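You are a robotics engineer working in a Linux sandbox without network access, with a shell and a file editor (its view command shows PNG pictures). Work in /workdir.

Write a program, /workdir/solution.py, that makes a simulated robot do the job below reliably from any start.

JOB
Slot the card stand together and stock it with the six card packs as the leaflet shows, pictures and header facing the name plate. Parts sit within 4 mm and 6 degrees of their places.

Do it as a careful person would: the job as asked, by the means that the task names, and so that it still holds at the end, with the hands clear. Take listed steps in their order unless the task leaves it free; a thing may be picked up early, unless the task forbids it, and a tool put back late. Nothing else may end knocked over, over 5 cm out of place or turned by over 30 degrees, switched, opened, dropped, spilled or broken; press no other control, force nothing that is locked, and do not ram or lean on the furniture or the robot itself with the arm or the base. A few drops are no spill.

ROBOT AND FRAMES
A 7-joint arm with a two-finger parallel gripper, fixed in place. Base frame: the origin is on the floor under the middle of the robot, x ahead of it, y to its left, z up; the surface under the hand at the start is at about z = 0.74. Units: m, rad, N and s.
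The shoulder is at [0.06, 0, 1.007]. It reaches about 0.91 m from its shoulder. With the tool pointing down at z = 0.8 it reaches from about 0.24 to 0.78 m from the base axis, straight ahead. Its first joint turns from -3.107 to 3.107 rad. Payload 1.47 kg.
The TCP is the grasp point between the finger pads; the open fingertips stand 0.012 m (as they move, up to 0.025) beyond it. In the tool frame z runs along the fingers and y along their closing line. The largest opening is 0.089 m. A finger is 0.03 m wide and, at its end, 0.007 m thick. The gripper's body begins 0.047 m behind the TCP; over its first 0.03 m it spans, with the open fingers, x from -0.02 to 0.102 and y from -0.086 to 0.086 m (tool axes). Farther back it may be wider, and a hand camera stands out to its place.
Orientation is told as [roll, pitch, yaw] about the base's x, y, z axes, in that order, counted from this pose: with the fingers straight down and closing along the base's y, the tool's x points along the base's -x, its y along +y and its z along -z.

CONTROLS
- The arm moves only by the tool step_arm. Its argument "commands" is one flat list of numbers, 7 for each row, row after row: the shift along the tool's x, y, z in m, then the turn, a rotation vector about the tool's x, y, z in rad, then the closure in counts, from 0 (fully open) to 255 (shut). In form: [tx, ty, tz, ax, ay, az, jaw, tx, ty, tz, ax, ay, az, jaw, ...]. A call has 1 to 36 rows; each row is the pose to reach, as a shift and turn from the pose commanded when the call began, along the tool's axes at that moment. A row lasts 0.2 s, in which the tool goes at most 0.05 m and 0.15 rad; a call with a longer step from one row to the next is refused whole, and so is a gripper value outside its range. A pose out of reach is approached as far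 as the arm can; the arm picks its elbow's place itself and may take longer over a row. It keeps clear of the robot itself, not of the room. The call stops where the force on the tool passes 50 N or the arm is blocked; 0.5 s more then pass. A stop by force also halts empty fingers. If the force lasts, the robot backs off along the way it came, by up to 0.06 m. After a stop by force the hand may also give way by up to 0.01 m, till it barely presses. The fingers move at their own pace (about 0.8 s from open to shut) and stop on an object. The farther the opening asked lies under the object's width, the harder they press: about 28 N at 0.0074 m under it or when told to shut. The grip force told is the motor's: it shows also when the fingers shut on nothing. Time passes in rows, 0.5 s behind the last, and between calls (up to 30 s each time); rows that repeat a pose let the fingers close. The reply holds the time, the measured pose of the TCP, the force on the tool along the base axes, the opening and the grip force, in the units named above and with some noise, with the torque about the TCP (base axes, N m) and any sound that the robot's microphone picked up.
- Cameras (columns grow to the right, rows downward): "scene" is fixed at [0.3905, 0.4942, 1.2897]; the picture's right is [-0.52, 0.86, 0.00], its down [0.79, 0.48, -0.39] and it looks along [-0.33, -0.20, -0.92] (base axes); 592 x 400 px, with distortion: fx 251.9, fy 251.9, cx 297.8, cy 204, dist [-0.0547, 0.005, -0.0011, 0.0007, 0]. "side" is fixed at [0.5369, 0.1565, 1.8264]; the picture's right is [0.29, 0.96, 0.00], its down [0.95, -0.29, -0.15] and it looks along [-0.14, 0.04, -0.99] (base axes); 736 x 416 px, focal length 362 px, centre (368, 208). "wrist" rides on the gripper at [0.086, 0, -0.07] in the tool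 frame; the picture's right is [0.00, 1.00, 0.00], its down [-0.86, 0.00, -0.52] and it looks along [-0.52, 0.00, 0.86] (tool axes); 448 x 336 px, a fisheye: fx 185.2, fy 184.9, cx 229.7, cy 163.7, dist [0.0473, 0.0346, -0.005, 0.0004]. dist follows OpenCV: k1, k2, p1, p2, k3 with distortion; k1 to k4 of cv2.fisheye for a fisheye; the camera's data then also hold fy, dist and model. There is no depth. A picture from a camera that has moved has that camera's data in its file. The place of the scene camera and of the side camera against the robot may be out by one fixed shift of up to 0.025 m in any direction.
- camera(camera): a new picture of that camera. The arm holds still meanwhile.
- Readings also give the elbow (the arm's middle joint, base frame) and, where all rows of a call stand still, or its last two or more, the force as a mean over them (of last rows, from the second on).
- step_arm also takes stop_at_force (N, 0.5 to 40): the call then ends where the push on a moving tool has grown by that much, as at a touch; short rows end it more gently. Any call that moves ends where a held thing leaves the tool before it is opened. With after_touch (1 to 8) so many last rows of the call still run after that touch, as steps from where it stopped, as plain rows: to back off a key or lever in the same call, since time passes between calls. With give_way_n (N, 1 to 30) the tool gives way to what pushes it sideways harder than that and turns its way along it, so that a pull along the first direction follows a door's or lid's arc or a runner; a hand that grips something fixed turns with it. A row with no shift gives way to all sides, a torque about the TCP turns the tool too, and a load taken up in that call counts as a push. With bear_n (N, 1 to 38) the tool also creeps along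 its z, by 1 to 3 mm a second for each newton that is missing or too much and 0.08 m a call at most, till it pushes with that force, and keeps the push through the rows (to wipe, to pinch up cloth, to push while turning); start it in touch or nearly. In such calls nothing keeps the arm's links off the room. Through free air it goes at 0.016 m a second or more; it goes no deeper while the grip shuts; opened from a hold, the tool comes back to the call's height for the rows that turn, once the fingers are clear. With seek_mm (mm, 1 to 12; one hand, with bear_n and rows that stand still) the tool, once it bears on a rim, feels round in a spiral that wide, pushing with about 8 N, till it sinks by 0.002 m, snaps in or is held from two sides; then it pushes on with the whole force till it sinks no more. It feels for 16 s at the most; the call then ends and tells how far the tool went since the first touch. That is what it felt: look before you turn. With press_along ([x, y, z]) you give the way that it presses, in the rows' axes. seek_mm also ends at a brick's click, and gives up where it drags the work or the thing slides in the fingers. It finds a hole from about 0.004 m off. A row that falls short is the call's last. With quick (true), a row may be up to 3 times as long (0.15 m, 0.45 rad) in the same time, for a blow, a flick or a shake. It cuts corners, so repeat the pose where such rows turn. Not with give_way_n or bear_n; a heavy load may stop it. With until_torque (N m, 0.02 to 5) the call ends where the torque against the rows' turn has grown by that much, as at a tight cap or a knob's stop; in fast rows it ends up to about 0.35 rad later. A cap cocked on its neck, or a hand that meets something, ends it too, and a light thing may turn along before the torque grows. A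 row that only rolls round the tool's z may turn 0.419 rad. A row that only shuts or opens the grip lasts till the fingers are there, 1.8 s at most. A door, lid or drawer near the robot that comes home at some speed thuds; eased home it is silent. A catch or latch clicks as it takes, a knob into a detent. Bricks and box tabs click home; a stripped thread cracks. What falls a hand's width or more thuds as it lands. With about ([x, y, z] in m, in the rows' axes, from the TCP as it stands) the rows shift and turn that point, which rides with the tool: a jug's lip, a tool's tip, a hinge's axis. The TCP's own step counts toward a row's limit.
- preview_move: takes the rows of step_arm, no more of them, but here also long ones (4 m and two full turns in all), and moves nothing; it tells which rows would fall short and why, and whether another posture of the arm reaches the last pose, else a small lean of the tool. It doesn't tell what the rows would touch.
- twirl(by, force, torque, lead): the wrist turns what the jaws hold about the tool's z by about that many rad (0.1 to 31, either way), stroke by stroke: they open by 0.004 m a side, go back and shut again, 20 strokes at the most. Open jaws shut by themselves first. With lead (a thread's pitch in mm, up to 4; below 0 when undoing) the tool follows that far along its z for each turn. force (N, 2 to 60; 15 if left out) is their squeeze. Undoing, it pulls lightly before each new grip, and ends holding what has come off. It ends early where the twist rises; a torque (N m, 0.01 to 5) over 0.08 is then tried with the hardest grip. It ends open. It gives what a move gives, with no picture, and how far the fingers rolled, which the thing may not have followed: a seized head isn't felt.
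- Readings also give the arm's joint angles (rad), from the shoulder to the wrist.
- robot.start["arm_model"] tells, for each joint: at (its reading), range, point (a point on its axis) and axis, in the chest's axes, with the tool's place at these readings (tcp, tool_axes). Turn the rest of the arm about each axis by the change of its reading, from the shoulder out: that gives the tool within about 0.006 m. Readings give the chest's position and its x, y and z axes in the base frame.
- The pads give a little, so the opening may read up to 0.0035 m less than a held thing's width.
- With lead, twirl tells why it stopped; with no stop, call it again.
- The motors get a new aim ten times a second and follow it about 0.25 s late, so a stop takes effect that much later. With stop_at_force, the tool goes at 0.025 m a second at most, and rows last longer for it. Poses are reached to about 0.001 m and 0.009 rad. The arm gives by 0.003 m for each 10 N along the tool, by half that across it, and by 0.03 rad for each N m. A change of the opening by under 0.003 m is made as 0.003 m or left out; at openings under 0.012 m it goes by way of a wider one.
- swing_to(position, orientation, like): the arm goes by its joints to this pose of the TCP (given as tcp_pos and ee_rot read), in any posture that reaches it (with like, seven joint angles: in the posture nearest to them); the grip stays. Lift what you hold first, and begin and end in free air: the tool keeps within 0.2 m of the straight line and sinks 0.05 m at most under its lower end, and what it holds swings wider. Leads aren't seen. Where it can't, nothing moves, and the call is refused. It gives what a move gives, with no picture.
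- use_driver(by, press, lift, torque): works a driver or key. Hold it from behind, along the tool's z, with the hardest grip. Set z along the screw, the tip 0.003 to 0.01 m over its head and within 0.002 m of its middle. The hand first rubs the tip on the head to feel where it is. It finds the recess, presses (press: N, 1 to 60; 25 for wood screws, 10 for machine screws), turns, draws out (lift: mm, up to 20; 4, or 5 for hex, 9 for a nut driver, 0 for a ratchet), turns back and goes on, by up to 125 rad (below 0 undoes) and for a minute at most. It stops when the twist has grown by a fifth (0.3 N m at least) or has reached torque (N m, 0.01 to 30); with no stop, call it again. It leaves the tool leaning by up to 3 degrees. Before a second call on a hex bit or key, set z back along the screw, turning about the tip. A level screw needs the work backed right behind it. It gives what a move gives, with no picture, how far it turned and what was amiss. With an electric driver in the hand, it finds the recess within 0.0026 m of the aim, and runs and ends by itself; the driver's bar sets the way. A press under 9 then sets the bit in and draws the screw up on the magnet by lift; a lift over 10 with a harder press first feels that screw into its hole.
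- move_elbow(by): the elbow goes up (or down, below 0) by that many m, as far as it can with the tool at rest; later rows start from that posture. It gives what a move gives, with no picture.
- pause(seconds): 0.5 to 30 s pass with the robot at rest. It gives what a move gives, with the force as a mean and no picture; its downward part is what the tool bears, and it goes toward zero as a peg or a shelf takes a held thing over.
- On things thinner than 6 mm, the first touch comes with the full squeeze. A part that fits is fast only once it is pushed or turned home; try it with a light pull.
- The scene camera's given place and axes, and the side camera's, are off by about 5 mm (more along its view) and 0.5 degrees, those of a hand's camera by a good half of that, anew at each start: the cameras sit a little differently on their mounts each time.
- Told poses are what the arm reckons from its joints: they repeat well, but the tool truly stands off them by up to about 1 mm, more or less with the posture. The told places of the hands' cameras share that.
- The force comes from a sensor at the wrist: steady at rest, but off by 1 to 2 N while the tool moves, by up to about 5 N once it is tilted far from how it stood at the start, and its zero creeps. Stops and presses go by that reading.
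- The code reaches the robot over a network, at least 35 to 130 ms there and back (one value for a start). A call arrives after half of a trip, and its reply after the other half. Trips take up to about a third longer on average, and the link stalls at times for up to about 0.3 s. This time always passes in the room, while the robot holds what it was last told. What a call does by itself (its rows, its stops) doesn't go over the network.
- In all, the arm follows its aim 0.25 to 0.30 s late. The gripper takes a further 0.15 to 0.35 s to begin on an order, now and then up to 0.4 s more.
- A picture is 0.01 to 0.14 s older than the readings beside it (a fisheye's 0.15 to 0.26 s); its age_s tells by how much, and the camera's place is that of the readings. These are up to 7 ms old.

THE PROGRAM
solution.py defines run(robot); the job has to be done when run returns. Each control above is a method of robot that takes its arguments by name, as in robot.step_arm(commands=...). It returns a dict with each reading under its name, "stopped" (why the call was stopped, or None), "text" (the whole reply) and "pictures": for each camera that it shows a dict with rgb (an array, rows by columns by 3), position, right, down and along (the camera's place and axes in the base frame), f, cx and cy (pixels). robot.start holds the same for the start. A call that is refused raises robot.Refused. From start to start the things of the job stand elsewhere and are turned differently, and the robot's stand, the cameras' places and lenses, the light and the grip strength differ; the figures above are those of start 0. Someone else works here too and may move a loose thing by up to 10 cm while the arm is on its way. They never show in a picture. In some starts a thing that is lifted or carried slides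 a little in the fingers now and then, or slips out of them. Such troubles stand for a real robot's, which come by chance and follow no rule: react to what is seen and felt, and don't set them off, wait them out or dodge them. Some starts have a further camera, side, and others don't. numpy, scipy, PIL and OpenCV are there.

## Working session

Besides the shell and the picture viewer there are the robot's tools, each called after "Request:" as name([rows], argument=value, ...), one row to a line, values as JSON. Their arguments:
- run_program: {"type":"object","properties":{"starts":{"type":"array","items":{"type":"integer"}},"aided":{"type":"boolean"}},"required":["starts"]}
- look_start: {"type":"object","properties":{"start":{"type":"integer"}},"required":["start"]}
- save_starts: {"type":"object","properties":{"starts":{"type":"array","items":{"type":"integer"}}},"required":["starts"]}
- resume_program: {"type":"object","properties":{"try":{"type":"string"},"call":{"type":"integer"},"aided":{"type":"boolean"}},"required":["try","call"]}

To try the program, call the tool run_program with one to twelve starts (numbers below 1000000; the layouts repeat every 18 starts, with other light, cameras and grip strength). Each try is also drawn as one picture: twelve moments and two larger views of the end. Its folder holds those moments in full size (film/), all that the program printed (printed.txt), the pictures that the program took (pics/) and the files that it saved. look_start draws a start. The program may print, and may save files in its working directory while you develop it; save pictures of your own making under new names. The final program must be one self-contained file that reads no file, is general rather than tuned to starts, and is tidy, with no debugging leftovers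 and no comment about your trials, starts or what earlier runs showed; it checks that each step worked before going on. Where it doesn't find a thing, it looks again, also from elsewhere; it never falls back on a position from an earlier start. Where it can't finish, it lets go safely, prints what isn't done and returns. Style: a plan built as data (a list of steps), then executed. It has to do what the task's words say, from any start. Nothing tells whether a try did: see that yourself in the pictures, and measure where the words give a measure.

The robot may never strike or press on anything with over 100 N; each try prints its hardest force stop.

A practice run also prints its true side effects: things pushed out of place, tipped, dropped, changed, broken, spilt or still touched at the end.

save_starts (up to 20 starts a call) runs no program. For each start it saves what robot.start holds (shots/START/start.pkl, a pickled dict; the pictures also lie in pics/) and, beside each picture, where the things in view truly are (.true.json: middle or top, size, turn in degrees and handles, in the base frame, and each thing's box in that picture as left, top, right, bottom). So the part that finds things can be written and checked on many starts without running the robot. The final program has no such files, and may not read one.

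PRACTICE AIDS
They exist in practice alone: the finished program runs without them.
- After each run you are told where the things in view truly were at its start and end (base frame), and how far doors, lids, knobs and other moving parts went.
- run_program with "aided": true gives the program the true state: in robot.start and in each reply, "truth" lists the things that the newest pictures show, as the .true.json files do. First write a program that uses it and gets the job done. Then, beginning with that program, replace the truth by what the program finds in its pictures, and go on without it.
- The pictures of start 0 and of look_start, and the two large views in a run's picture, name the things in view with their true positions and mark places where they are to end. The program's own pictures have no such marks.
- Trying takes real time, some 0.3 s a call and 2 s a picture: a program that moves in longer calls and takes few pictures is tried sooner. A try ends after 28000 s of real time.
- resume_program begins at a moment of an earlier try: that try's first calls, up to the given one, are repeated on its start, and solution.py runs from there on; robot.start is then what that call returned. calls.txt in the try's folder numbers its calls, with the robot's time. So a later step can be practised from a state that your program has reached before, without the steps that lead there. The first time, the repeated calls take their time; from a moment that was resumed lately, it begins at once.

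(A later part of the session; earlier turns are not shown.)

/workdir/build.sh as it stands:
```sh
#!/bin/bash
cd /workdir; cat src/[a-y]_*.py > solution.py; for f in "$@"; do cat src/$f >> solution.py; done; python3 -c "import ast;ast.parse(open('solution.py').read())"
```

```bash
cd /workdir && cat src/j_*.py src/z_dev.py; cat t16.py dev.py data.py
```

```text
# ---------------------------------------------------------------- handling the parts

RELEASED = give(1.2, 1.2, 2, 1, 1, 0.8)
NUDGES = ((0, 0), (0, 0), (0.9, 0), (-0.9, 0), (0, 1), (0, -1), (0.9, 1), (-0.9, -1), (0.9, -1), (-0.9, 1))
TOLERANCE = 3.2 * MM, 5 * DEG


class Worker(Watcher):
    """Carries out the steps of the plan."""

    def __init__(self, robot):
        super().__init__(robot)
        self.grip = self.origin = self.focus = None
        self.redone = []

    # ------------------------------------------------------------ what to do next

    def to_come(self, steps):
        """The parts that these steps will add to the stand."""
        return [Body(step.part, SHAPES[step.part], self.place(step)) for step in steps if step not in self.placed]

    def goals(self, step, room):
        stand, shape = self.plinth.pose, SHAPES[step.part]
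        way = [stand[:3, :3] @ offset * MM for offset in step.way]
        aim = self.place(step) @ shift(*np.multiply(step.aim, MM))
        back = stand[:3, 1] * (4 if shape in RESTS else 1)
        return [Spot(room, shape, aim @ flip, way, back=back) for flip in (np.eye(4), HALF_TURN)[:1 + step.reversible]]

    def start(self, body, *without):
        return Spot(self.room(body, *without), body.shape, body.pose, taking=True)

    def stops(self, room, shape):
        return mat_stops(room, shape, self.bench.pose) if shape in RESTS else rack_stops(room, shape, self.rack)

    def in_the_way(self, steps):
        """The loose parts that lie where these steps are to put theirs."""
        parts = self.to_come(steps)
        return [body for body in self.loose() if parts and Room(parts).gap(body.pose, body.shape.boxes) < 0.005]

    def aside(self, body):
        """The move by which a part is best set aside for later, or None."""
        step = next(step for step in FITTINGS if step.part == body.name and step not in self.placed)
        start = self.start(body)
        later = Room(start.room.bodies + self.to_come(FITTINGS[:FITTINGS.index(step)]))
        grip, goal = plan_grip(start, self.goals(step, later), lambda: self.stops(later, body.shape), direct=False)
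        if goal is None and not self.placed and body.shape in RESTS:
            tops = [self.plinth.pose @ turn(Z, yaw * DEG) @ RESTS[body.shape][0] for yaw in range(0, 360, 15)]
            grip, goal = best_grip(start, [Spot(start.room, body.shape, top) for top in tops])[1:]
        return goal and (body, grip, goal, None)

    def moves(self, step):
        """The moves that would bring a step nearer, best first: a part, a grip, where to put it, and the step if that does it."""
        yield from (self.aside(body) for body in self.in_the_way([step]) if body.name != step.part)
        options = []
        for body in self.things:
            if body.name == step.part and body not in self.placed.values():
                start = self.start(body)
                goals, distance = self.goals(step, start.room), np.linalg.norm(body.pose[:3, 3] - SHOULDER)
                urgent = body in self.in_the_way(FITTINGS) or body.parent is None and settled(body) is None
                options.append((min(best_grip(start, goals)[0], 20) + distance - 30 * urgent, body, start, goals))
        options.sort(key=lambda option: option[0])
        for _, body, start, goals in options:
            face_down = body.shape is PACK and body.pose[2, 1] > 0.7
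            grip, goal = plan_grip(start, goals, lambda: self.stops(start.room, body.shape), direct=not face_down)
            yield goal and (body, grip, goal, step if goal in goals else None)
        for (_, body, _, _), other in itertools.product(options, self.loose()):
            if other is not body and apart(body.pose, other.pose)[0] < 0.2:
                freed = self.start(body, other)
                if plan_grip(freed, self.goals(step, freed.room), lambda: self.stops(freed.room, body.shape))[1]:
                    yield self.aside(other)

    # ------------------------------------------------------------ one move

    def confirm(self, body):
        """Measures a part that is about to be taken, and checks the others in view. Gives the picture."""
        for _ in range(3):
            before = body.pose
            picture, found = self.measure({body: looseness(body)})
            for other in [body, *self.loose()]:
                if amiss(found[other], 0.6 if other is body else 0.45):
                    self.focus = other.pose[:3, 3]
                    self.lose(other)
                    raise Trouble(f"the {other.name} is not where it was")
            if apart(before, body.pose)[0] < 0.003:
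                break
        return picture

    def take(self, body, grip):
        """Picks a part up. Leaves it, and gives False, if it turns out to stand another way round."""
        arm, (pose, width, _) = self.arm, (column[grip] for column in GRIPS[body.shape])
        self.focus = body.pose[:3, 3]
        self.spread(opening(width))
        self.go(body.pose @ pose @ shift(z=-0.045))
        picture = self.confirm(body)
        if self.read([picture], body):
            return False
        arm.move(body.pose @ pose @ shift(z=-0.03))
        touched = arm.feel(body.pose @ pose, 6)
        miss = untwist(inverse(body.pose @ pose) @ arm.tool)
        self.held, self.grip, self.origin = body, grip, body.pose
        body.local, body.parent = inverse(pose @ twist(miss * (1, 0, 1, 0, 1, 0))), picture.hand
        if touched:
            raise Trouble(f"the fingers met something on their way to the {body.name}")
        arm.open_to(max(0.0, width - (0.006 if body.shape is PACK else 0.008)))
        if not max(0.0015, width - 0.0052) < arm.width < width + 0.002 or amiss(self.measure({body: self.slack(0, 0.4)})[1][body], 0.5):
            raise Trouble(f"the fingers missed the {body.name}")
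        arm.holding = arm.width
        arm.move(shift(z=0.018) @ arm.aim, 0.04)
        return True

    def slack(self, slide, swing):
        """How far the held part may be off in the fingers, when it may have slid down by so many mm and swung by so many degrees."""
        axes = self.held.local[:3, :3]
        closing, down = np.abs(axes[1]), np.abs((self.arm.tool[2, :3] * (1, 0, 1)) @ axes)
        return give(*(0.8 - 0.3 * closing + slide * down + (swing - 0.4) * (1 - closing)), *(0.4 + (swing - 0.4) * closing))

    def measure_load(self):
        for slide, swing, enough in ((2.5, 0.4, 0.75), (4, 4, 0.5)):
            if share(self.measure({self.plinth: STANDING, self.held: self.slack(slide, swing)})[1][self.held]) > enough:
                return
        raise Trouble(f"the {self.held.name} has shifted in the fingers")

    def put(self, goal, step=None):
        """Sets the held part down: in the stand if a step is given, else on a stopover."""
        arm, body, anchor = self.arm, self.held, self.plinth if step else self.bench
        seat, width = inverse(anchor.pose) @ goal.pose, GRIPS[body.shape][1][self.grip]

        def tool_at(offset):
            return shift(*offset) @ anchor.pose @ seat @ inverse(body.local)

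        def goes_down(nudge):
            for k, offset in enumerate(goal.way):
                if k and arm.feel(tool_at(offset + nudge), 5):
                    return False
                if k < 2:
                    self.measure_load()
                    arm.move(tool_at(offset + nudge), 0.03)
            room, ends = self.room(body), [tool_at(nudge - sink * Z) for sink in np.arange(6, -8, -1) * MM]
            arm.feel(next((end for end in ends if room.gap(end, hand_boxes(width), 0.004) > 0), ends[-1]), 5, 0.02)
            return arm.tool[2, 3] - tool_at(nudge)[2, 3] < min(0.011, goal.way[0][2] / 3.5)

        self.go(tool_at(goal.way[0]), 0.1)
        self.focus = goal.pose[:3, 3]
        for nudge in NUDGES:
            if goes_down(anchor.pose[:3, :2] @ nudge * MM):
                break
            arm.move(shift(z=tool_at(goal.way[0])[2, 3] - arm.aim[2, 3]) @ arm.aim, 0.04)
        else:
            raise Trouble(f"the {body.name} does not go in")
        arm.open_to(opening(width, True))
        self.held = None
        body.put(anchor.pose @ seat, self.plinth if step else None)
        if step:
            self.placed[step] = body
        arm.move(arm.aim @ shift(z=-0.045), 0.05)
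        picture, found = self.measure({self.plinth: STANDING, body: RELEASED if step else looseness(body)})
        if amiss(found[body], 0.5 if step else 0.65) or step and not self.in_place(step, body, *TOLERANCE):
            self.review(self.take_stock(self.focus), [step])
        elif self.read([picture], body):
            self.review([], [step])

    def shift_part(self, body, grip, goal, step):
        if self.take(body, grip):
            self.put(goal, step)

    def review(self, pictures, steps):
        """Takes those of these steps as not done whose part sits badly and can be taken out again."""
        for step, body in [(step, self.placed[step]) for step in steps if step in self.placed]:
            self.read(pictures, body)
            on_top = body.shape is PACK or not any(later in self.placed for later in FITTINGS[FITTINGS.index(step) + 1:])
            if not self.in_place(step, body, *TOLERANCE) and on_top and self.redone.count(step) < 2:
                start = self.start(body)
                if best_grip(start, [start])[2]:
                    self.redone.append(step)
                    body.put(self.placed.pop(step).pose)

    # ------------------------------------------------------------ the steps

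    def gather(self):
        """Fetches the loose parts that will be hard to get at once the stand is up."""
        def effort(body, bodies):
            spot = Spot(Room(bodies), body.shape, body.pose, taking=True)
            return best_grip(spot, [spot])[0] / 2

        for _ in range(8):
            fixed = [body for body in self.things if body not in self.loose()]
            screened = [body for body in self.loose()
                        if effort(body, fixed + self.to_come(FITTINGS)) > max(effort(body, fixed) + 1.5, 5)]
            move = next(filter(None, map(self.aside, self.in_the_way(FITTINGS) + screened)), None)
            if move is None:
                return
            self.shift_part(*move)

    def fit(self, step):
        """Brings a part to its place, by way of stopovers if need be, after any earlier one that has come out."""
        for _ in range(12):
            due = next((due for due in FITTINGS[:FITTINGS.index(step) + 1] if due not in self.placed), None)
            if due is None:
                return
            move = next(filter(None, self.moves(due)), None)
            if move is None:
                raise Trouble(f"no {due.part} can be taken")
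            self.shift_part(*move)
        raise Trouble(f"the {step.part} does not get to its place")

    def inspect(self):
        """Looks the finished stand over, and mends what can be mended."""
        self.review(self.take_stock(apply(self.plinth.pose, 0.07 * Z)), FITTINGS)
        self.fit(FITTINGS[-1])

    # ------------------------------------------------------------ when something goes wrong

    def free_hand(self):
        """Puts what is held back or on a stopover, failing that straight down, and lifts the hand clear."""
        arm = self.arm
        with contextlib.suppress(Trouble):
            if arm.holding:
                arm.feel(shift(z=0.03) @ arm.aim, 10)
                room, shape = self.room(self.held), self.held.shape
                spots = [Spot(room, shape, self.origin), *(put for put, _ in self.stops(room, shape))]
                self.put(min(spots, key=lambda spot: spot.cost(self.grip) + (spot is not spots[0])))
        with contextlib.suppress(Trouble):
            if arm.holding:
                arm.feel(shift(z=TABLE - arm.aim[2, 3]) @ arm.aim, 5)
        if self.held:
            body, self.held = self.held, None
            body.put(arm.tool @ body.local)
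            self.focus = np.r_[body.pose[:2, 3], MAT + 0.03]
            body.put(self.origin)
            self.lose(body)
        if self.grip is not None or arm.jaw:
            arm.open_to(arm.width + 0.012)
        arm.feel(shift(z=0.05) @ arm.aim, 10)

    def attempt(self, step):
        """Carries a step out, taking stock and trying again after each trouble. Gives the last trouble, or None."""
        action, last = getattr(self, step.action), None
        for _ in range(6):
            try:
                if last:
                    self.free_hand()
                if last and step.action != "survey":
                    self.take_stock(self.plinth.pose[:3, 3] if self.focus is None else self.focus)
                return action(step) if step.part else action()
            except Trouble as trouble:
                last = trouble
        return last

    def withdraw(self):
        with contextlib.suppress(Trouble):
            self.free_hand()
        with contextlib.suppress(Trouble):
            self.arm.follow([self.arm.aim, *arch_over(self.arm.aim, self.arm.aim, 1.05, self.arm.spin)[0]], 0.1)


def run(robot):
    worker = Worker(robot)
    for step in PLAN:
        trouble = worker.attempt(step)
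        if trouble:
            print(f"Stopped at: {step.action} {step.part}".strip() + f", because {trouble}.")
            break
    worker.withdraw()
    undone = [step.part for step in FITTINGS
              if step not in worker.placed or not worker.in_place(step, worker.placed[step], 4 * MM, 6 * DEG)]
    print("Not in place: " + ", ".join(undone) if undone else "The stand is built and stocked.")


import pickle, traceback, builtins, sys, time
DETAIL = []; EVENTS = []
def note(*a): DETAIL.append(' '.join(map(str, a)))
def event(*a): note('**', *a); EVENTS.append(' '.join(map(str, a)))
np.set_printoptions(suppress=True, precision=2, linewidth=200)
def fmt(T): v = untwist(T); return np.r_[v[:3]/MM, v[3:]/DEG].round(1)
f1 = lambda v: ' '.join(f'{x:.1f}' for x in v)
NAMES = {v: k for k, v in list(globals().items()) if isinstance(v, Shape)}
_find = find
def find(sights, family, things, hints=()):
    t = time.process_time(); r = _find(sights, family, things, hints); b = family[0]; C = sorted(b.found, key=lambda c: -c[0])[:3]
    note('  find', b.name, r, len(sights), ' '.join(f'{c[0]:.2f},{c[1]:.2f}#{c[2]}' for c in C), f'n{len(b.found)} {time.process_time() - t:.0f}s', fmt(b.pose)); return r
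Base = Worker
class Worker(Base):
    def __init__(self, robot):
        super().__init__(robot); self.log = []; globals()['W'] = self
        cam = robot.camera
        def camera(**k):
            r = cam(**k); self.raw = r; self.calls += 1; return r
        robot.camera = camera; self.calls = 0
        st = robot.step_arm; seen = set()
        def step_arm(**k):
            r = st(**k); self.calls += 1; lines = [x for x in r['text'].split('\n') if not any(x.startswith(y) for y in ('t:', 'tcp_pos', 'ee_rot', 'ft_force', 'mean force', 'wrist_t', 'width', 'grip_f', 'joint', 'elbow', 'chest'))]
            key = ''.join(c for c in ' '.join(lines) if not c.isdigit())
            if key not in seen or 'heard' in key: seen.add(key); note('  >>', r['t'], lines, r['stopped'])
            return r
        robot.step_arm = step_arm
        feel = self.arm.feel
        def feel2(pose, *a):
            r = feel(pose, *a); note('  feel', r, f1(fmt(inverse(pose) @ self.arm.tool)), '|', f1(self.arm.reading['ft_force'])); return r
        self.arm.feel = feel2
    def state(self):
        return [dict(name=b.name, shape=NAMES[b.shape], pose=b.pose, held=b is self.held, placed=b in self.placed.values(), parent=b.parent and b.parent.name) for b in self.things]
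    def look(self):
        p = super().look(); self.pic = p; self.told = p.hand.pose; self.locals = {b: b.local for b in self.things}
        f = sys._getframe(1); names = []
        while f: names.append(f.f_code.co_name); f = f.f_back
        tag = next(n for n in names if n in ('survey', 'take_stock', 'measure_load', 'take', 'put'))
        self.log.append(dict(tag=tag, pic=self.raw['pictures']['wrist'], width=p.width, q=self.arm.reading['joint angles'], t=self.arm.reading['t'], truth=self.raw.get('truth'), before=self.state(), mount=self.mount.local, white=self.white)); p.entry = self.log[-1]
        return p
    def measure(self, free):
        picture, found = super().measure(free); body = list(free)[-1]; l = self.log[-1]
        l.update(after=self.state(), name=body.name, index=self.things.index(body), hand=picture.hand.pose)
        out = f"{share(found[body]):.2f}/{found[body][1].sum():.0f} d[{f1(fmt(inverse(self.locals[body]) @ body.local))}] hand[{f1(fmt(inverse(self.told) @ picture.hand.pose)[:3])}]"
        out += ' ' + ','.join(f'{b.name}:{share(v):.2f}' for b, v in found.items() if b is not body and amiss(v, .6))
        note(len(self.log) - 1, f"t{self.arm.reading['t']:.0f}", l['tag'], body.name, out)
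        return picture, found
    def adjust(self, pictures, mount=False):
        found = super().adjust(pictures, mount)
        for p in pictures: p.entry.update(hand=p.hand.pose, mount=self.mount.local, after=self.state())
        note('adjust', len(pictures), f'#{len(self.log)}', f1(fmt(inverse(CAMERA) @ self.mount.local)), ' '.join(f'{b.name[:4]}:{share(v):.2f}' for b, v in found.items())); return found
    def lose(self, body): event('lose', body.name); super().lose(body)
    def read(self, pictures, body):
        r = super().read(pictures, body)
        if r: (event if self.log[-1]['tag'] != 'survey' else note)('read turned', body.name)
        return r
    def shift_part(self, body, grip, goal, step):
        T = body.pose @ GRIPS[body.shape][0][grip]
        (note if step else event)('move', body.name, 'final' if step else 'aside', f'w{GRIPS[body.shape][1][grip] * 1000:.0f} lean {lean_of(T) / DEG:.0f}>{lean_of(goal.tools[grip]) / DEG:.0f}')
        super().shift_part(body, grip, goal, step)
    def review(self, pictures, steps):
        n = len(self.redone); super().review(pictures, steps)
        if len(steps) == 1 or len(self.redone) > n: event('review', steps[0] and steps[0].part, 'redo', [s.part for s in self.redone[n:]])
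    def free_hand(self):
        e = sys._getframe(1).f_locals.get('last')
        if e: event(f"t{self.arm.reading['t']:.0f} #{len(self.log)} TROUBLE", e, self.held and self.held.name, f'z{self.arm.tool[2, 3]:.3f}'); note('   at', [f.name for f in traceback.extract_tb(e.__traceback__)])
        super().free_hand()
_run = run
def run(robot):
    try: _run(robot)
    except Exception: print(traceback.format_exc()[-900:])
    finally:
        err = [np.abs(fmt(inverse(W.place(s)) @ b.pose)[:3]).max() for s, b in W.placed.items()]
        for s, b in W.placed.items(): note('final', s.part, fmt(inverse(W.place(s)) @ b.pose))
        print('; '.join(EVENTS)[:1500], '| worst', max(err or [0]))
        pickle.dump(W.log, open('log.pkl', 'wb')); open('detail.txt', 'w').write('\n'.join(DETAIL))
# replays the survey of a log through the real Watcher
from data import *
import time,sol
_find=sol.find
def find(sights,family,things,hints=()):
    r=_find(sights,family,things,hints); b=family[0]; m=max(b.found); OUT.append(f"{b.name[:4]}{'' if r else '!'}{m[1]:.2f}n{len(b.found)}"); return r
sol.find=find
class Fake(Watcher):
    def __init__(s,L):
        s.mount=Body('m',None,CAMERA); s.things,s.missing,s.placed,s.held=[],[],{},None; s.L=L
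        s.P=[pic_m(l,s.mount,fitted=False) for l in L]; s.arm=types.SimpleNamespace(open_to=lambda w:0); s.toured=0
    def find_bench(s):
        B=bodies_of(s.L[0]); s.bench=Body('bench',BENCH,B[0].pose@flat(.003,-.003,0,.005)); s.things=[s.bench,Body('leaflet',LEAFLET,s.bench.pose@LEAFLET_PLACE)]; return s.P[0]
    def tour(s,*a): s.toured+=1; return s.P[1:7] if s.toured==1 else []
    def circle(s,t): return s.P[7:10]
if __name__=='__main__':
  for n in sys.argv[1:]:
    OUT=[]; t=time.time(); w=Fake(survey_of(n)); w.survey(); T=truth(int(n.split('start')[1])%18)
    err=[]
    for b in w.things:
        if b.shape in RESTS or b.shape is PLINTH:
            c=[true_pose(x)[1] for x in T if b.name.split()[0] in x['name']]
            e=min(apart(b.pose,p@f) for p in c for f in (np.eye(4),HALF_TURN)[:1+(b.shape is SHELF)]) if b.shape is not SHELF else min((apart(b.pose,p@f) for p in c for f in (np.eye(4),HALF_TURN)),key=lambda e:e[0]+e[1])
            if e[0]>.0025 or e[1]>.03: err.append(f'{b.name}:{e[0]*1000:.0f}/{e[1]/DEG:.0f}')
    print(n,' '.join(OUT),'missing',len(w.missing),err,f'{time.time()-t:.0f}s')
import glob,sys,types,pickle,json
def source(): return ''.join(open(f).read() for f in sorted(glob.glob('/workdir/src/[a-y]_*.py')))
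open('/workdir/sol.py','w').write(source())
from sol import *
from lib0 import save,rect,start,truth
np.set_printoptions(suppress=True,precision=3,linewidth=200)
def load(run,name='log.pkl'): return pickle.load(open(glob.glob(f'/workdir/runs/{run}_*')[0]+'/'+name,'rb'))
def pic_of(l,mount=None): return Picture(l['pic'],mount or Body('m',None,CAMERA),l['width'])
def asdict(p): return dict(rgb=np.sqrt(p.rgb*255).astype(np.uint8),position=p.pose[:3,3],right=p.pose[:3,0],down=p.pose[:3,1],along=p.pose[:3,2],f=p.focal[0],fy=p.focal[1],cx=p.centre[0],cy=p.centre[1],dist=p.dist,model='fisheye' if p.fisheye else 'radial')
def fmt(T): v=untwist(T); return np.r_[v[:3]/MM,v[3:]/DEG].round(2)
def overlay(p,bodies,others=(),s=3,crop=None):
    im=p.rgb/np.percentile(p.rgb,99.5); im=(np.clip(im,0,1)**0.35*255).astype(np.uint8); im=cv2.resize(im,None,fx=s,fy=s,interpolation=cv2.INTER_CUBIC)
    for b in bodies:
        i,px,n=clear_edges(p,b,[*bodies,*others])
        if not len(i): continue
        o,st=nearest_edges(edge_profiles(p,px,n,1.75))
        for q,oo,ss in zip(px,o,st):
            cv2.circle(im,tuple((((q+.5)*s-.5)*16).astype(int)),14,(0,255,0) if abs(oo)<1 and ss>2.5*p.grain else (255,0,0),-1,cv2.LINE_AA,4)
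    if crop is not None: im=im[crop[1]*s:crop[3]*s,crop[0]*s:crop[2]*s]
    return im[::-1,::-1]
def grid(ims,nc):
    h=max(i.shape[0] for i in ims); w=max(i.shape[1] for i in ims)
    ims=[np.pad(i,((0,h-i.shape[0]),(0,w-i.shape[1]),(0,0))) for i in ims]
    while len(ims)%nc: ims.append(ims[0]*0)
    return np.vstack([np.hstack(ims[i:i+nc]) for i in range(0,len(ims),nc)])
def true_pose(t):
    """pose of the shape frame from a truth entry (upright things)"""
    n=t['name']; c=np.array(t['centre']); yaw=t['yaw']*DEG
    if 'plinth' in n: return PLINTH,flat(c[0],c[1],t['foot_top_z'][1],yaw)
    if 'shelf' in n: return SHELF,flat(c[0],c[1],t['foot_top_z'][0],yaw)
    if 'pack' in n: return PACK,flat(*c,yaw)@turn(X,-t['tilt']*DEG)
    if 'low rail' in n: return LOW_RAIL,flat(c[0],c[1],t['foot_top_z'][0],yaw)
    if 'tall rail' in n: return TALL_RAIL,flat(c[0],c[1],t['foot_top_z'][0],yaw)
    if 'header' in n: return HEADER,flat(c[0],c[1],t['foot_top_z'][0],yaw)
    if 'side' in n: return LEFT_SIDE,flat(c[0],c[1],t['foot_top_z'][0],yaw)
import sol
def bodies_of(l,key='after',L=None):
    st=l.get(key) or l['before']
    return [Body(s['name'],getattr(sol,s['shape']),s['pose'].copy()) for s in st]
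def pic_m(l,mount=None,fitted=True):
    p=pic_of(l,mount or Body('m',None,l['mount'] if l['mount'][0,3]>.05 else CAMERA@l['mount']))
    if 'hand' in l and fitted: p.hand.local=l['hand']
    return p
def show(run,idx,s=2,nc=2,crop=(20,0,440,290),key='after'):
    L=load(run); ims=[]
    for i in idx:
        l=L[i]; B=[b for b in bodies_of(l,key) if b.shape is not BENCH]
        im=overlay(pic_m(l),B,s=s,crop=crop).copy(); cv2.putText(im,f"{i} {l['tag']}",(5,25),0,.8,(0,255,255),2); ims.append(im)
    save('s.png',grid(ims,nc))
def shown(run,idx,s=2,nc=2,crop=(20,0,440,290),key='after',marks=True):
    L=pickle.load(open(f'/workdir/runs/{run}/log.pkl','rb')); ims=[]
    for i in idx:
        l=L[i]; B=[b for b in bodies_of(l,key) if b.shape is not BENCH] if marks else []
        im=overlay(pic_m(l),B,s=s,crop=crop).copy(); cv2.putText(im,f"{i} {l['tag']}",(5,25),0,.8,(0,255,255),2); ims.append(im)
    save('s.png',grid(ims,nc))
from dev import *
import os
def logs():
    out=[]
    for f in sorted(glob.glob('/workdir/runs/0*/log.pkl')):
        n=os.path.basename(os.path.dirname(f))
        if int(n[:3])>=14: out.append(n)
    return out
def log(n): return pickle.load(open(f'/workdir/runs/{n}/log.pkl','rb'))
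def survey_of(n):
    L=[l for l in log(n)[:13] if l['tag']=='survey' and 'after' in l]; return L
```

```bash
cd /workdir && ./build.sh z_dev.py && ls runs | tail -20
```

```text
008_start3
009_start2
010_start5
011_start5
012_start5
013_start5
014_start11
015_start0
015_start2
015_start4
015_start8
016_start0
017_start0
017_start1
017_start10
017_start14
017_start16
017_start7
018_start10
018_start7
```

Request:
run_program(starts=[10,7,2,16], aided=true)

```text
start 10: the program ran to its end; ended at 937 s after 425 calls; force stops 0; side effects: none; picture: runs/019_start10/film.png
truly, at the start (base frame, m): stand plinth middle [0.437, 0.243, 0.755], turned -129.0 degrees; stepped side middle [0.324, 0.421, 0.824], turned -134.0 degrees; stepped side middle [0.367, 0.465, 0.824], turned -134.0 degrees; low rail middle [0.229, 0.323, 0.771], turned -44.0 degrees; tall rail middle [0.26, 0.355, 0.788], turned -44.0 degrees; tall rail middle [0.292, 0.387, 0.788], turned -44.0 degrees; header panel middle [0.403, 0.502, 0.814], turned -44.0 degrees; divided shelf middle [0.727, 0.118, 0.772], turned -44.0 degrees; strawberry card pack middle [0.598, 0.054, 0.784], turned -74.0 degrees; strawberry card pack middle [0.699, -0.126, 0.783], turned 102.0 degrees; divided shelf middle [0.869, 0.179, 0.772], turned 75.0 degrees; sunflower card pack middle [0.737, 0.026, 0.784], turned -55.0 degrees; sunflower card pack middle [0.531, -0.017, 0.784], turned -27.0 degrees; divided shelf middle [0.59, 0.335, 0.772], turned -44.0 degrees; rose card pack middle [0.635, 0.109, 0.784], turned -41.0 degrees; rose card pack middle [0.714, -0.042, 0.784], turned 102.0 degrees
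truly, at the end (base frame, m): stand plinth middle [0.437, 0.238, 0.755], turned -130.0 degrees; stepped side middle [0.489, 0.301, 0.825], turned -130.0 degrees; stepped side middle [0.386, 0.176, 0.825], turned -130.0 degrees; low rail middle [0.397, 0.272, 0.786], turned 50.0 degrees; tall rail middle [0.424, 0.249, 0.803], turned -130.0 degrees; tall rail middle [0.451, 0.227, 0.837], turned -130.0 degrees; header panel middle [0.478, 0.204, 0.897], turned -130.0 degrees; divided shelf middle [0.464, 0.215, 0.864], turned -130.0 degrees; strawberry card pack middle [0.598, 0.054, 0.784], turned -74.0 degrees; strawberry card pack middle [0.435, 0.296, 0.813], turned -129.0 degrees; divided shelf middle [0.411, 0.26, 0.796], turned 50.0 degrees; sunflower card pack middle [0.41, 0.205, 0.847], turned -130.0 degrees; sunflower card pack middle [0.466, 0.272, 0.847], turned -129.0 degrees; divided shelf middle [0.438, 0.238, 0.83], turned 51.0 degrees; rose card pack middle [0.492, 0.249, 0.881], turned -130.0 degrees; rose card pack middle [0.436, 0.182, 0.881], turned -130.0 degrees
Stopped at: fit strawberry pack, because no shelf can be taken.
Not in place: tall rail, shelf, strawberry pack, strawberry pack
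t181 #41 TROUBLE the low rail does not go in low rail z0.831; review shelf redo []; lose shelf; review strawberry pack redo ['strawberry pack']; t689 #114 TROUBLE no shelf can be taken None z1.024; t736 #117 TROUBLE no shelf can be taken None z1.029; t776 #120 TROUBLE no shelf can be taken None z1.028; t818 #123 TROUBLE no shelf can be taken None z1.029; t861 #126 TROUBLE no shelf can be taken None z1.029 | worst 2.7

start 7: the program ran to its end; ended at 662 s after 323 calls; force stops 0; side effects: none; picture: runs/019_start7/film.png
truly, at the start (base frame, m): stand plinth middle [0.486, 0.253, 0.755], turned -41.0 degrees; stepped side middle [0.39, 0.484, 0.824], turned -137.0 degrees; stepped side middle [0.435, 0.527, 0.824], turned -137.0 degrees; low rail middle [0.291, 0.39, 0.771], turned -47.0 degrees; tall rail middle [0.323, 0.421, 0.788], turned -47.0 degrees; tall rail middle [0.356, 0.452, 0.788], turned -47.0 degrees; header panel middle [0.472, 0.562, 0.814], turned -47.0 degrees; divided shelf middle [0.78, 0.165, 0.772], turned -47.0 degrees; strawberry card pack middle [0.863, 0.063, 0.784], turned 7.0 degrees; strawberry card pack middle [0.634, 0.015, 0.784], turned -52.0 degrees; divided shelf middle [0.91, 0.187, 0.772], turned -93.0 degrees; sunflower card pack middle [0.696, 0.067, 0.784], turned 43.0 degrees; sunflower card pack middle [0.676, 0.145, 0.784], turned -143.0 degrees; divided shelf middle [0.604, 0.38, 0.772], turned 91.0 degrees; rose card pack middle [0.685, -0.096, 0.784], turned 124.0 degrees; rose card pack middle [0.741, -0.053, 0.784], turned 55.0 degrees
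truly, at the end (base frame, m): stand plinth middle [0.486, 0.253, 0.755], turned -41.0 degrees; stepped side middle [0.426, 0.307, 0.825], turned -41.0 degrees; stepped side middle [0.547, 0.2, 0.825], turned -41.0 degrees; low rail middle [0.452, 0.214, 0.786], turned 138.0 degrees; tall rail middle [0.475, 0.241, 0.803], turned -41.0 degrees; tall rail middle [0.498, 0.267, 0.837], turned -41.0 degrees; header panel middle [0.521, 0.293, 0.897], turned -41.0 degrees; divided shelf middle [0.51, 0.28, 0.864], turned -41.0 degrees; strawberry card pack middle [0.496, 0.199, 0.813], turned -42.0 degrees; strawberry card pack middle [0.431, 0.257, 0.813], turned -41.0 degrees; divided shelf middle [0.464, 0.228, 0.796], turned 139.0 degrees; sunflower card pack middle [0.454, 0.283, 0.847], turned -42.0 degrees; sunflower card pack middle [0.519, 0.226, 0.847], turned -41.0 degrees; divided shelf middle [0.486, 0.254, 0.83], turned 139.0 degrees; rose card pack middle [0.476, 0.308, 0.881], turned -41.0 degrees; rose card pack middle [0.542, 0.251, 0.881], turned -41.0 degrees
The stand is built and stocked.
move shelf aside w4 lean 45>45; move strawberry pack aside w20 lean 25>25 | worst 2.2

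start 2: the program ran to its end; ended at 1069 s after 443 calls; force stops 0; side effects: none; picture: runs/019_start2/film.png
truly, at the start (base frame, m): stand plinth middle [0.53, 0.276, 0.755], turned -45.0 degrees; stepped side middle [0.365, 0.464, 0.824], turned -135.0 degrees; stepped side middle [0.409, 0.508, 0.824], turned -135.0 degrees; low rail middle [0.269, 0.368, 0.771], turned -45.0 degrees; tall rail middle [0.301, 0.4, 0.788], turned -45.0 degrees; tall rail middle [0.332, 0.431, 0.788], turned -45.0 degrees; header panel middle [0.445, 0.544, 0.814], turned -45.0 degrees; divided shelf middle [0.764, 0.156, 0.772], turned -45.0 degrees; strawberry card pack middle [0.758, -0.031, 0.784], turned 110.0 degrees; strawberry card pack middle [0.731, -0.146, 0.75], turned -157.0 degrees; divided shelf middle [0.802, 0.035, 0.772], turned 145.0 degrees; sunflower card pack middle [0.887, 0.194, 0.784], turned -26.0 degrees; sunflower card pack middle [0.632, -0.038, 0.784], turned -79.0 degrees; divided shelf middle [0.629, 0.375, 0.772], turned -45.0 degrees; rose card pack middle [0.672, 0.148, 0.784], turned -42.0 degrees; rose card pack middle [0.692, 0.035, 0.784], turned 120.0 degrees
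truly, at the end (base frame, m): stand plinth middle [0.53, 0.276, 0.755], turned -45.0 degrees; stepped side middle [0.473, 0.334, 0.825], turned -45.0 degrees; stepped side middle [0.588, 0.219, 0.825], turned -45.0 degrees; low rail middle [0.494, 0.239, 0.786], turned -45.0 degrees; tall rail middle [0.519, 0.264, 0.803], turned -45.0 degrees; tall rail middle [0.543, 0.289, 0.837], turned -45.0 degrees; header panel middle [0.568, 0.313, 0.897], turned -45.0 degrees; divided shelf middle [0.556, 0.301, 0.864], turned -45.0 degrees; strawberry card pack middle [0.475, 0.282, 0.813], turned -45.0 degrees; strawberry card pack middle [0.536, 0.22, 0.813], turned -45.0 degrees; divided shelf middle [0.531, 0.277, 0.83], turned 135.0 degrees; sunflower card pack middle [0.499, 0.307, 0.847], turned -45.0 degrees; sunflower card pack middle [0.561, 0.246, 0.847], turned -45.0 degrees; divided shelf middle [0.506, 0.253, 0.796], turned 135.0 degrees; rose card pack middle [0.524, 0.331, 0.881], turned -45.0 degrees; rose card pack middle [0.586, 0.27, 0.881], turned -45.0 degrees
Stopped at: inspect, because no shelf can be taken.
Not in place: tall rail, shelf
move sunflower pack aside w20 lean 45>45; move rose pack aside w20 lean 0>0; move strawberry pack aside w76 lean 4>0; move strawberry pack aside w76 lean 28>62; lose shelf; t755 #99 TROUBLE no shelf can be taken None z1.025; t816 #105 TROUBLE no shelf can be taken None z1.048; t873 #111 TROUBLE no shelf can be taken None z1.048; t930 #117 TROUBLE no shelf can be taken None z1.048; t987 #123 TROUBLE no shelf can be taken None z1.048 | worst 2.1

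start 16: the program ran to its end; ended at 824 s after 389 calls; force stops 0; side effects: none; picture: runs/019_start16/film.png
truly, at the start (base frame, m): stand plinth middle [0.524, -0.015, 0.755], turned -90.0 degrees; stepped side middle [0.543, 0.234, 0.824], turned 180.0 degrees; stepped side middle [0.605, 0.234, 0.824], turned 180.0 degrees; low rail middle [0.406, 0.236, 0.771], turned -90.0 degrees; tall rail middle [0.451, 0.235, 0.788], turned -90.0 degrees; tall rail middle [0.496, 0.235, 0.788], turned -90.0 degrees; header panel middle [0.656, 0.233, 0.814], turned -90.0 degrees; divided shelf middle [0.614, -0.297, 0.772], turned 89.0 degrees; strawberry card pack middle [0.471, -0.237, 0.784], turned 95.0 degrees; strawberry card pack middle [0.419, -0.454, 0.75], turned -10.0 degrees; divided shelf middle [0.667, -0.267, 0.772], turned -90.0 degrees; sunflower card pack middle [0.541, -0.293, 0.784], turned -159.0 degrees; sunflower card pack middle [0.38, -0.296, 0.784], turned 103.0 degrees; divided shelf middle [0.664, -0.017, 0.772], turned -90.0 degrees; rose card pack middle [0.425, -0.258, 0.784], turned 95.0 degrees; rose card pack middle [0.551, -0.456, 0.75], turned -172.0 degrees
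truly, at the end (base frame, m): stand plinth middle [0.525, -0.015, 0.755], turned -91.0 degrees; stepped side middle [0.526, 0.066, 0.825], turned -91.0 degrees; stepped side middle [0.525, -0.096, 0.825], turned -90.0 degrees; low rail middle [0.473, -0.015, 0.786], turned -91.0 degrees; tall rail middle [0.508, -0.015, 0.803], turned -91.0 degrees; tall rail middle [0.543, -0.015, 0.837], turned -91.0 degrees; header panel middle [0.578, -0.016, 0.897], turned -90.0 degrees; divided shelf middle [0.561, -0.015, 0.864], turned -90.0 degrees; strawberry card pack middle [0.49, 0.029, 0.813], turned -90.0 degrees; strawberry card pack middle [0.491, -0.058, 0.813], turned -90.0 degrees; divided shelf middle [0.526, -0.015, 0.83], turned -91.0 degrees; sunflower card pack middle [0.525, -0.059, 0.847], turned -90.0 degrees; sunflower card pack middle [0.526, 0.027, 0.847], turned -90.0 degrees; divided shelf middle [0.491, -0.015, 0.796], turned 89.0 degrees; rose card pack middle [0.562, 0.028, 0.881], turned -90.0 degrees; rose card pack middle [0.562, -0.059, 0.881], turned -90.0 degrees
Not in place: tall rail, shelf
read turned rose pack; review rose pack redo ['rose pack']; move rose pack aside w76 lean 0>0; move rose pack aside w76 lean 30>60; t519 #70 TROUBLE a move stopped: it fell short None z0.808; move strawberry pack aside w76 lean 28>62; move strawberry pack aside w20 lean 35>55 | worst 3.7
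```

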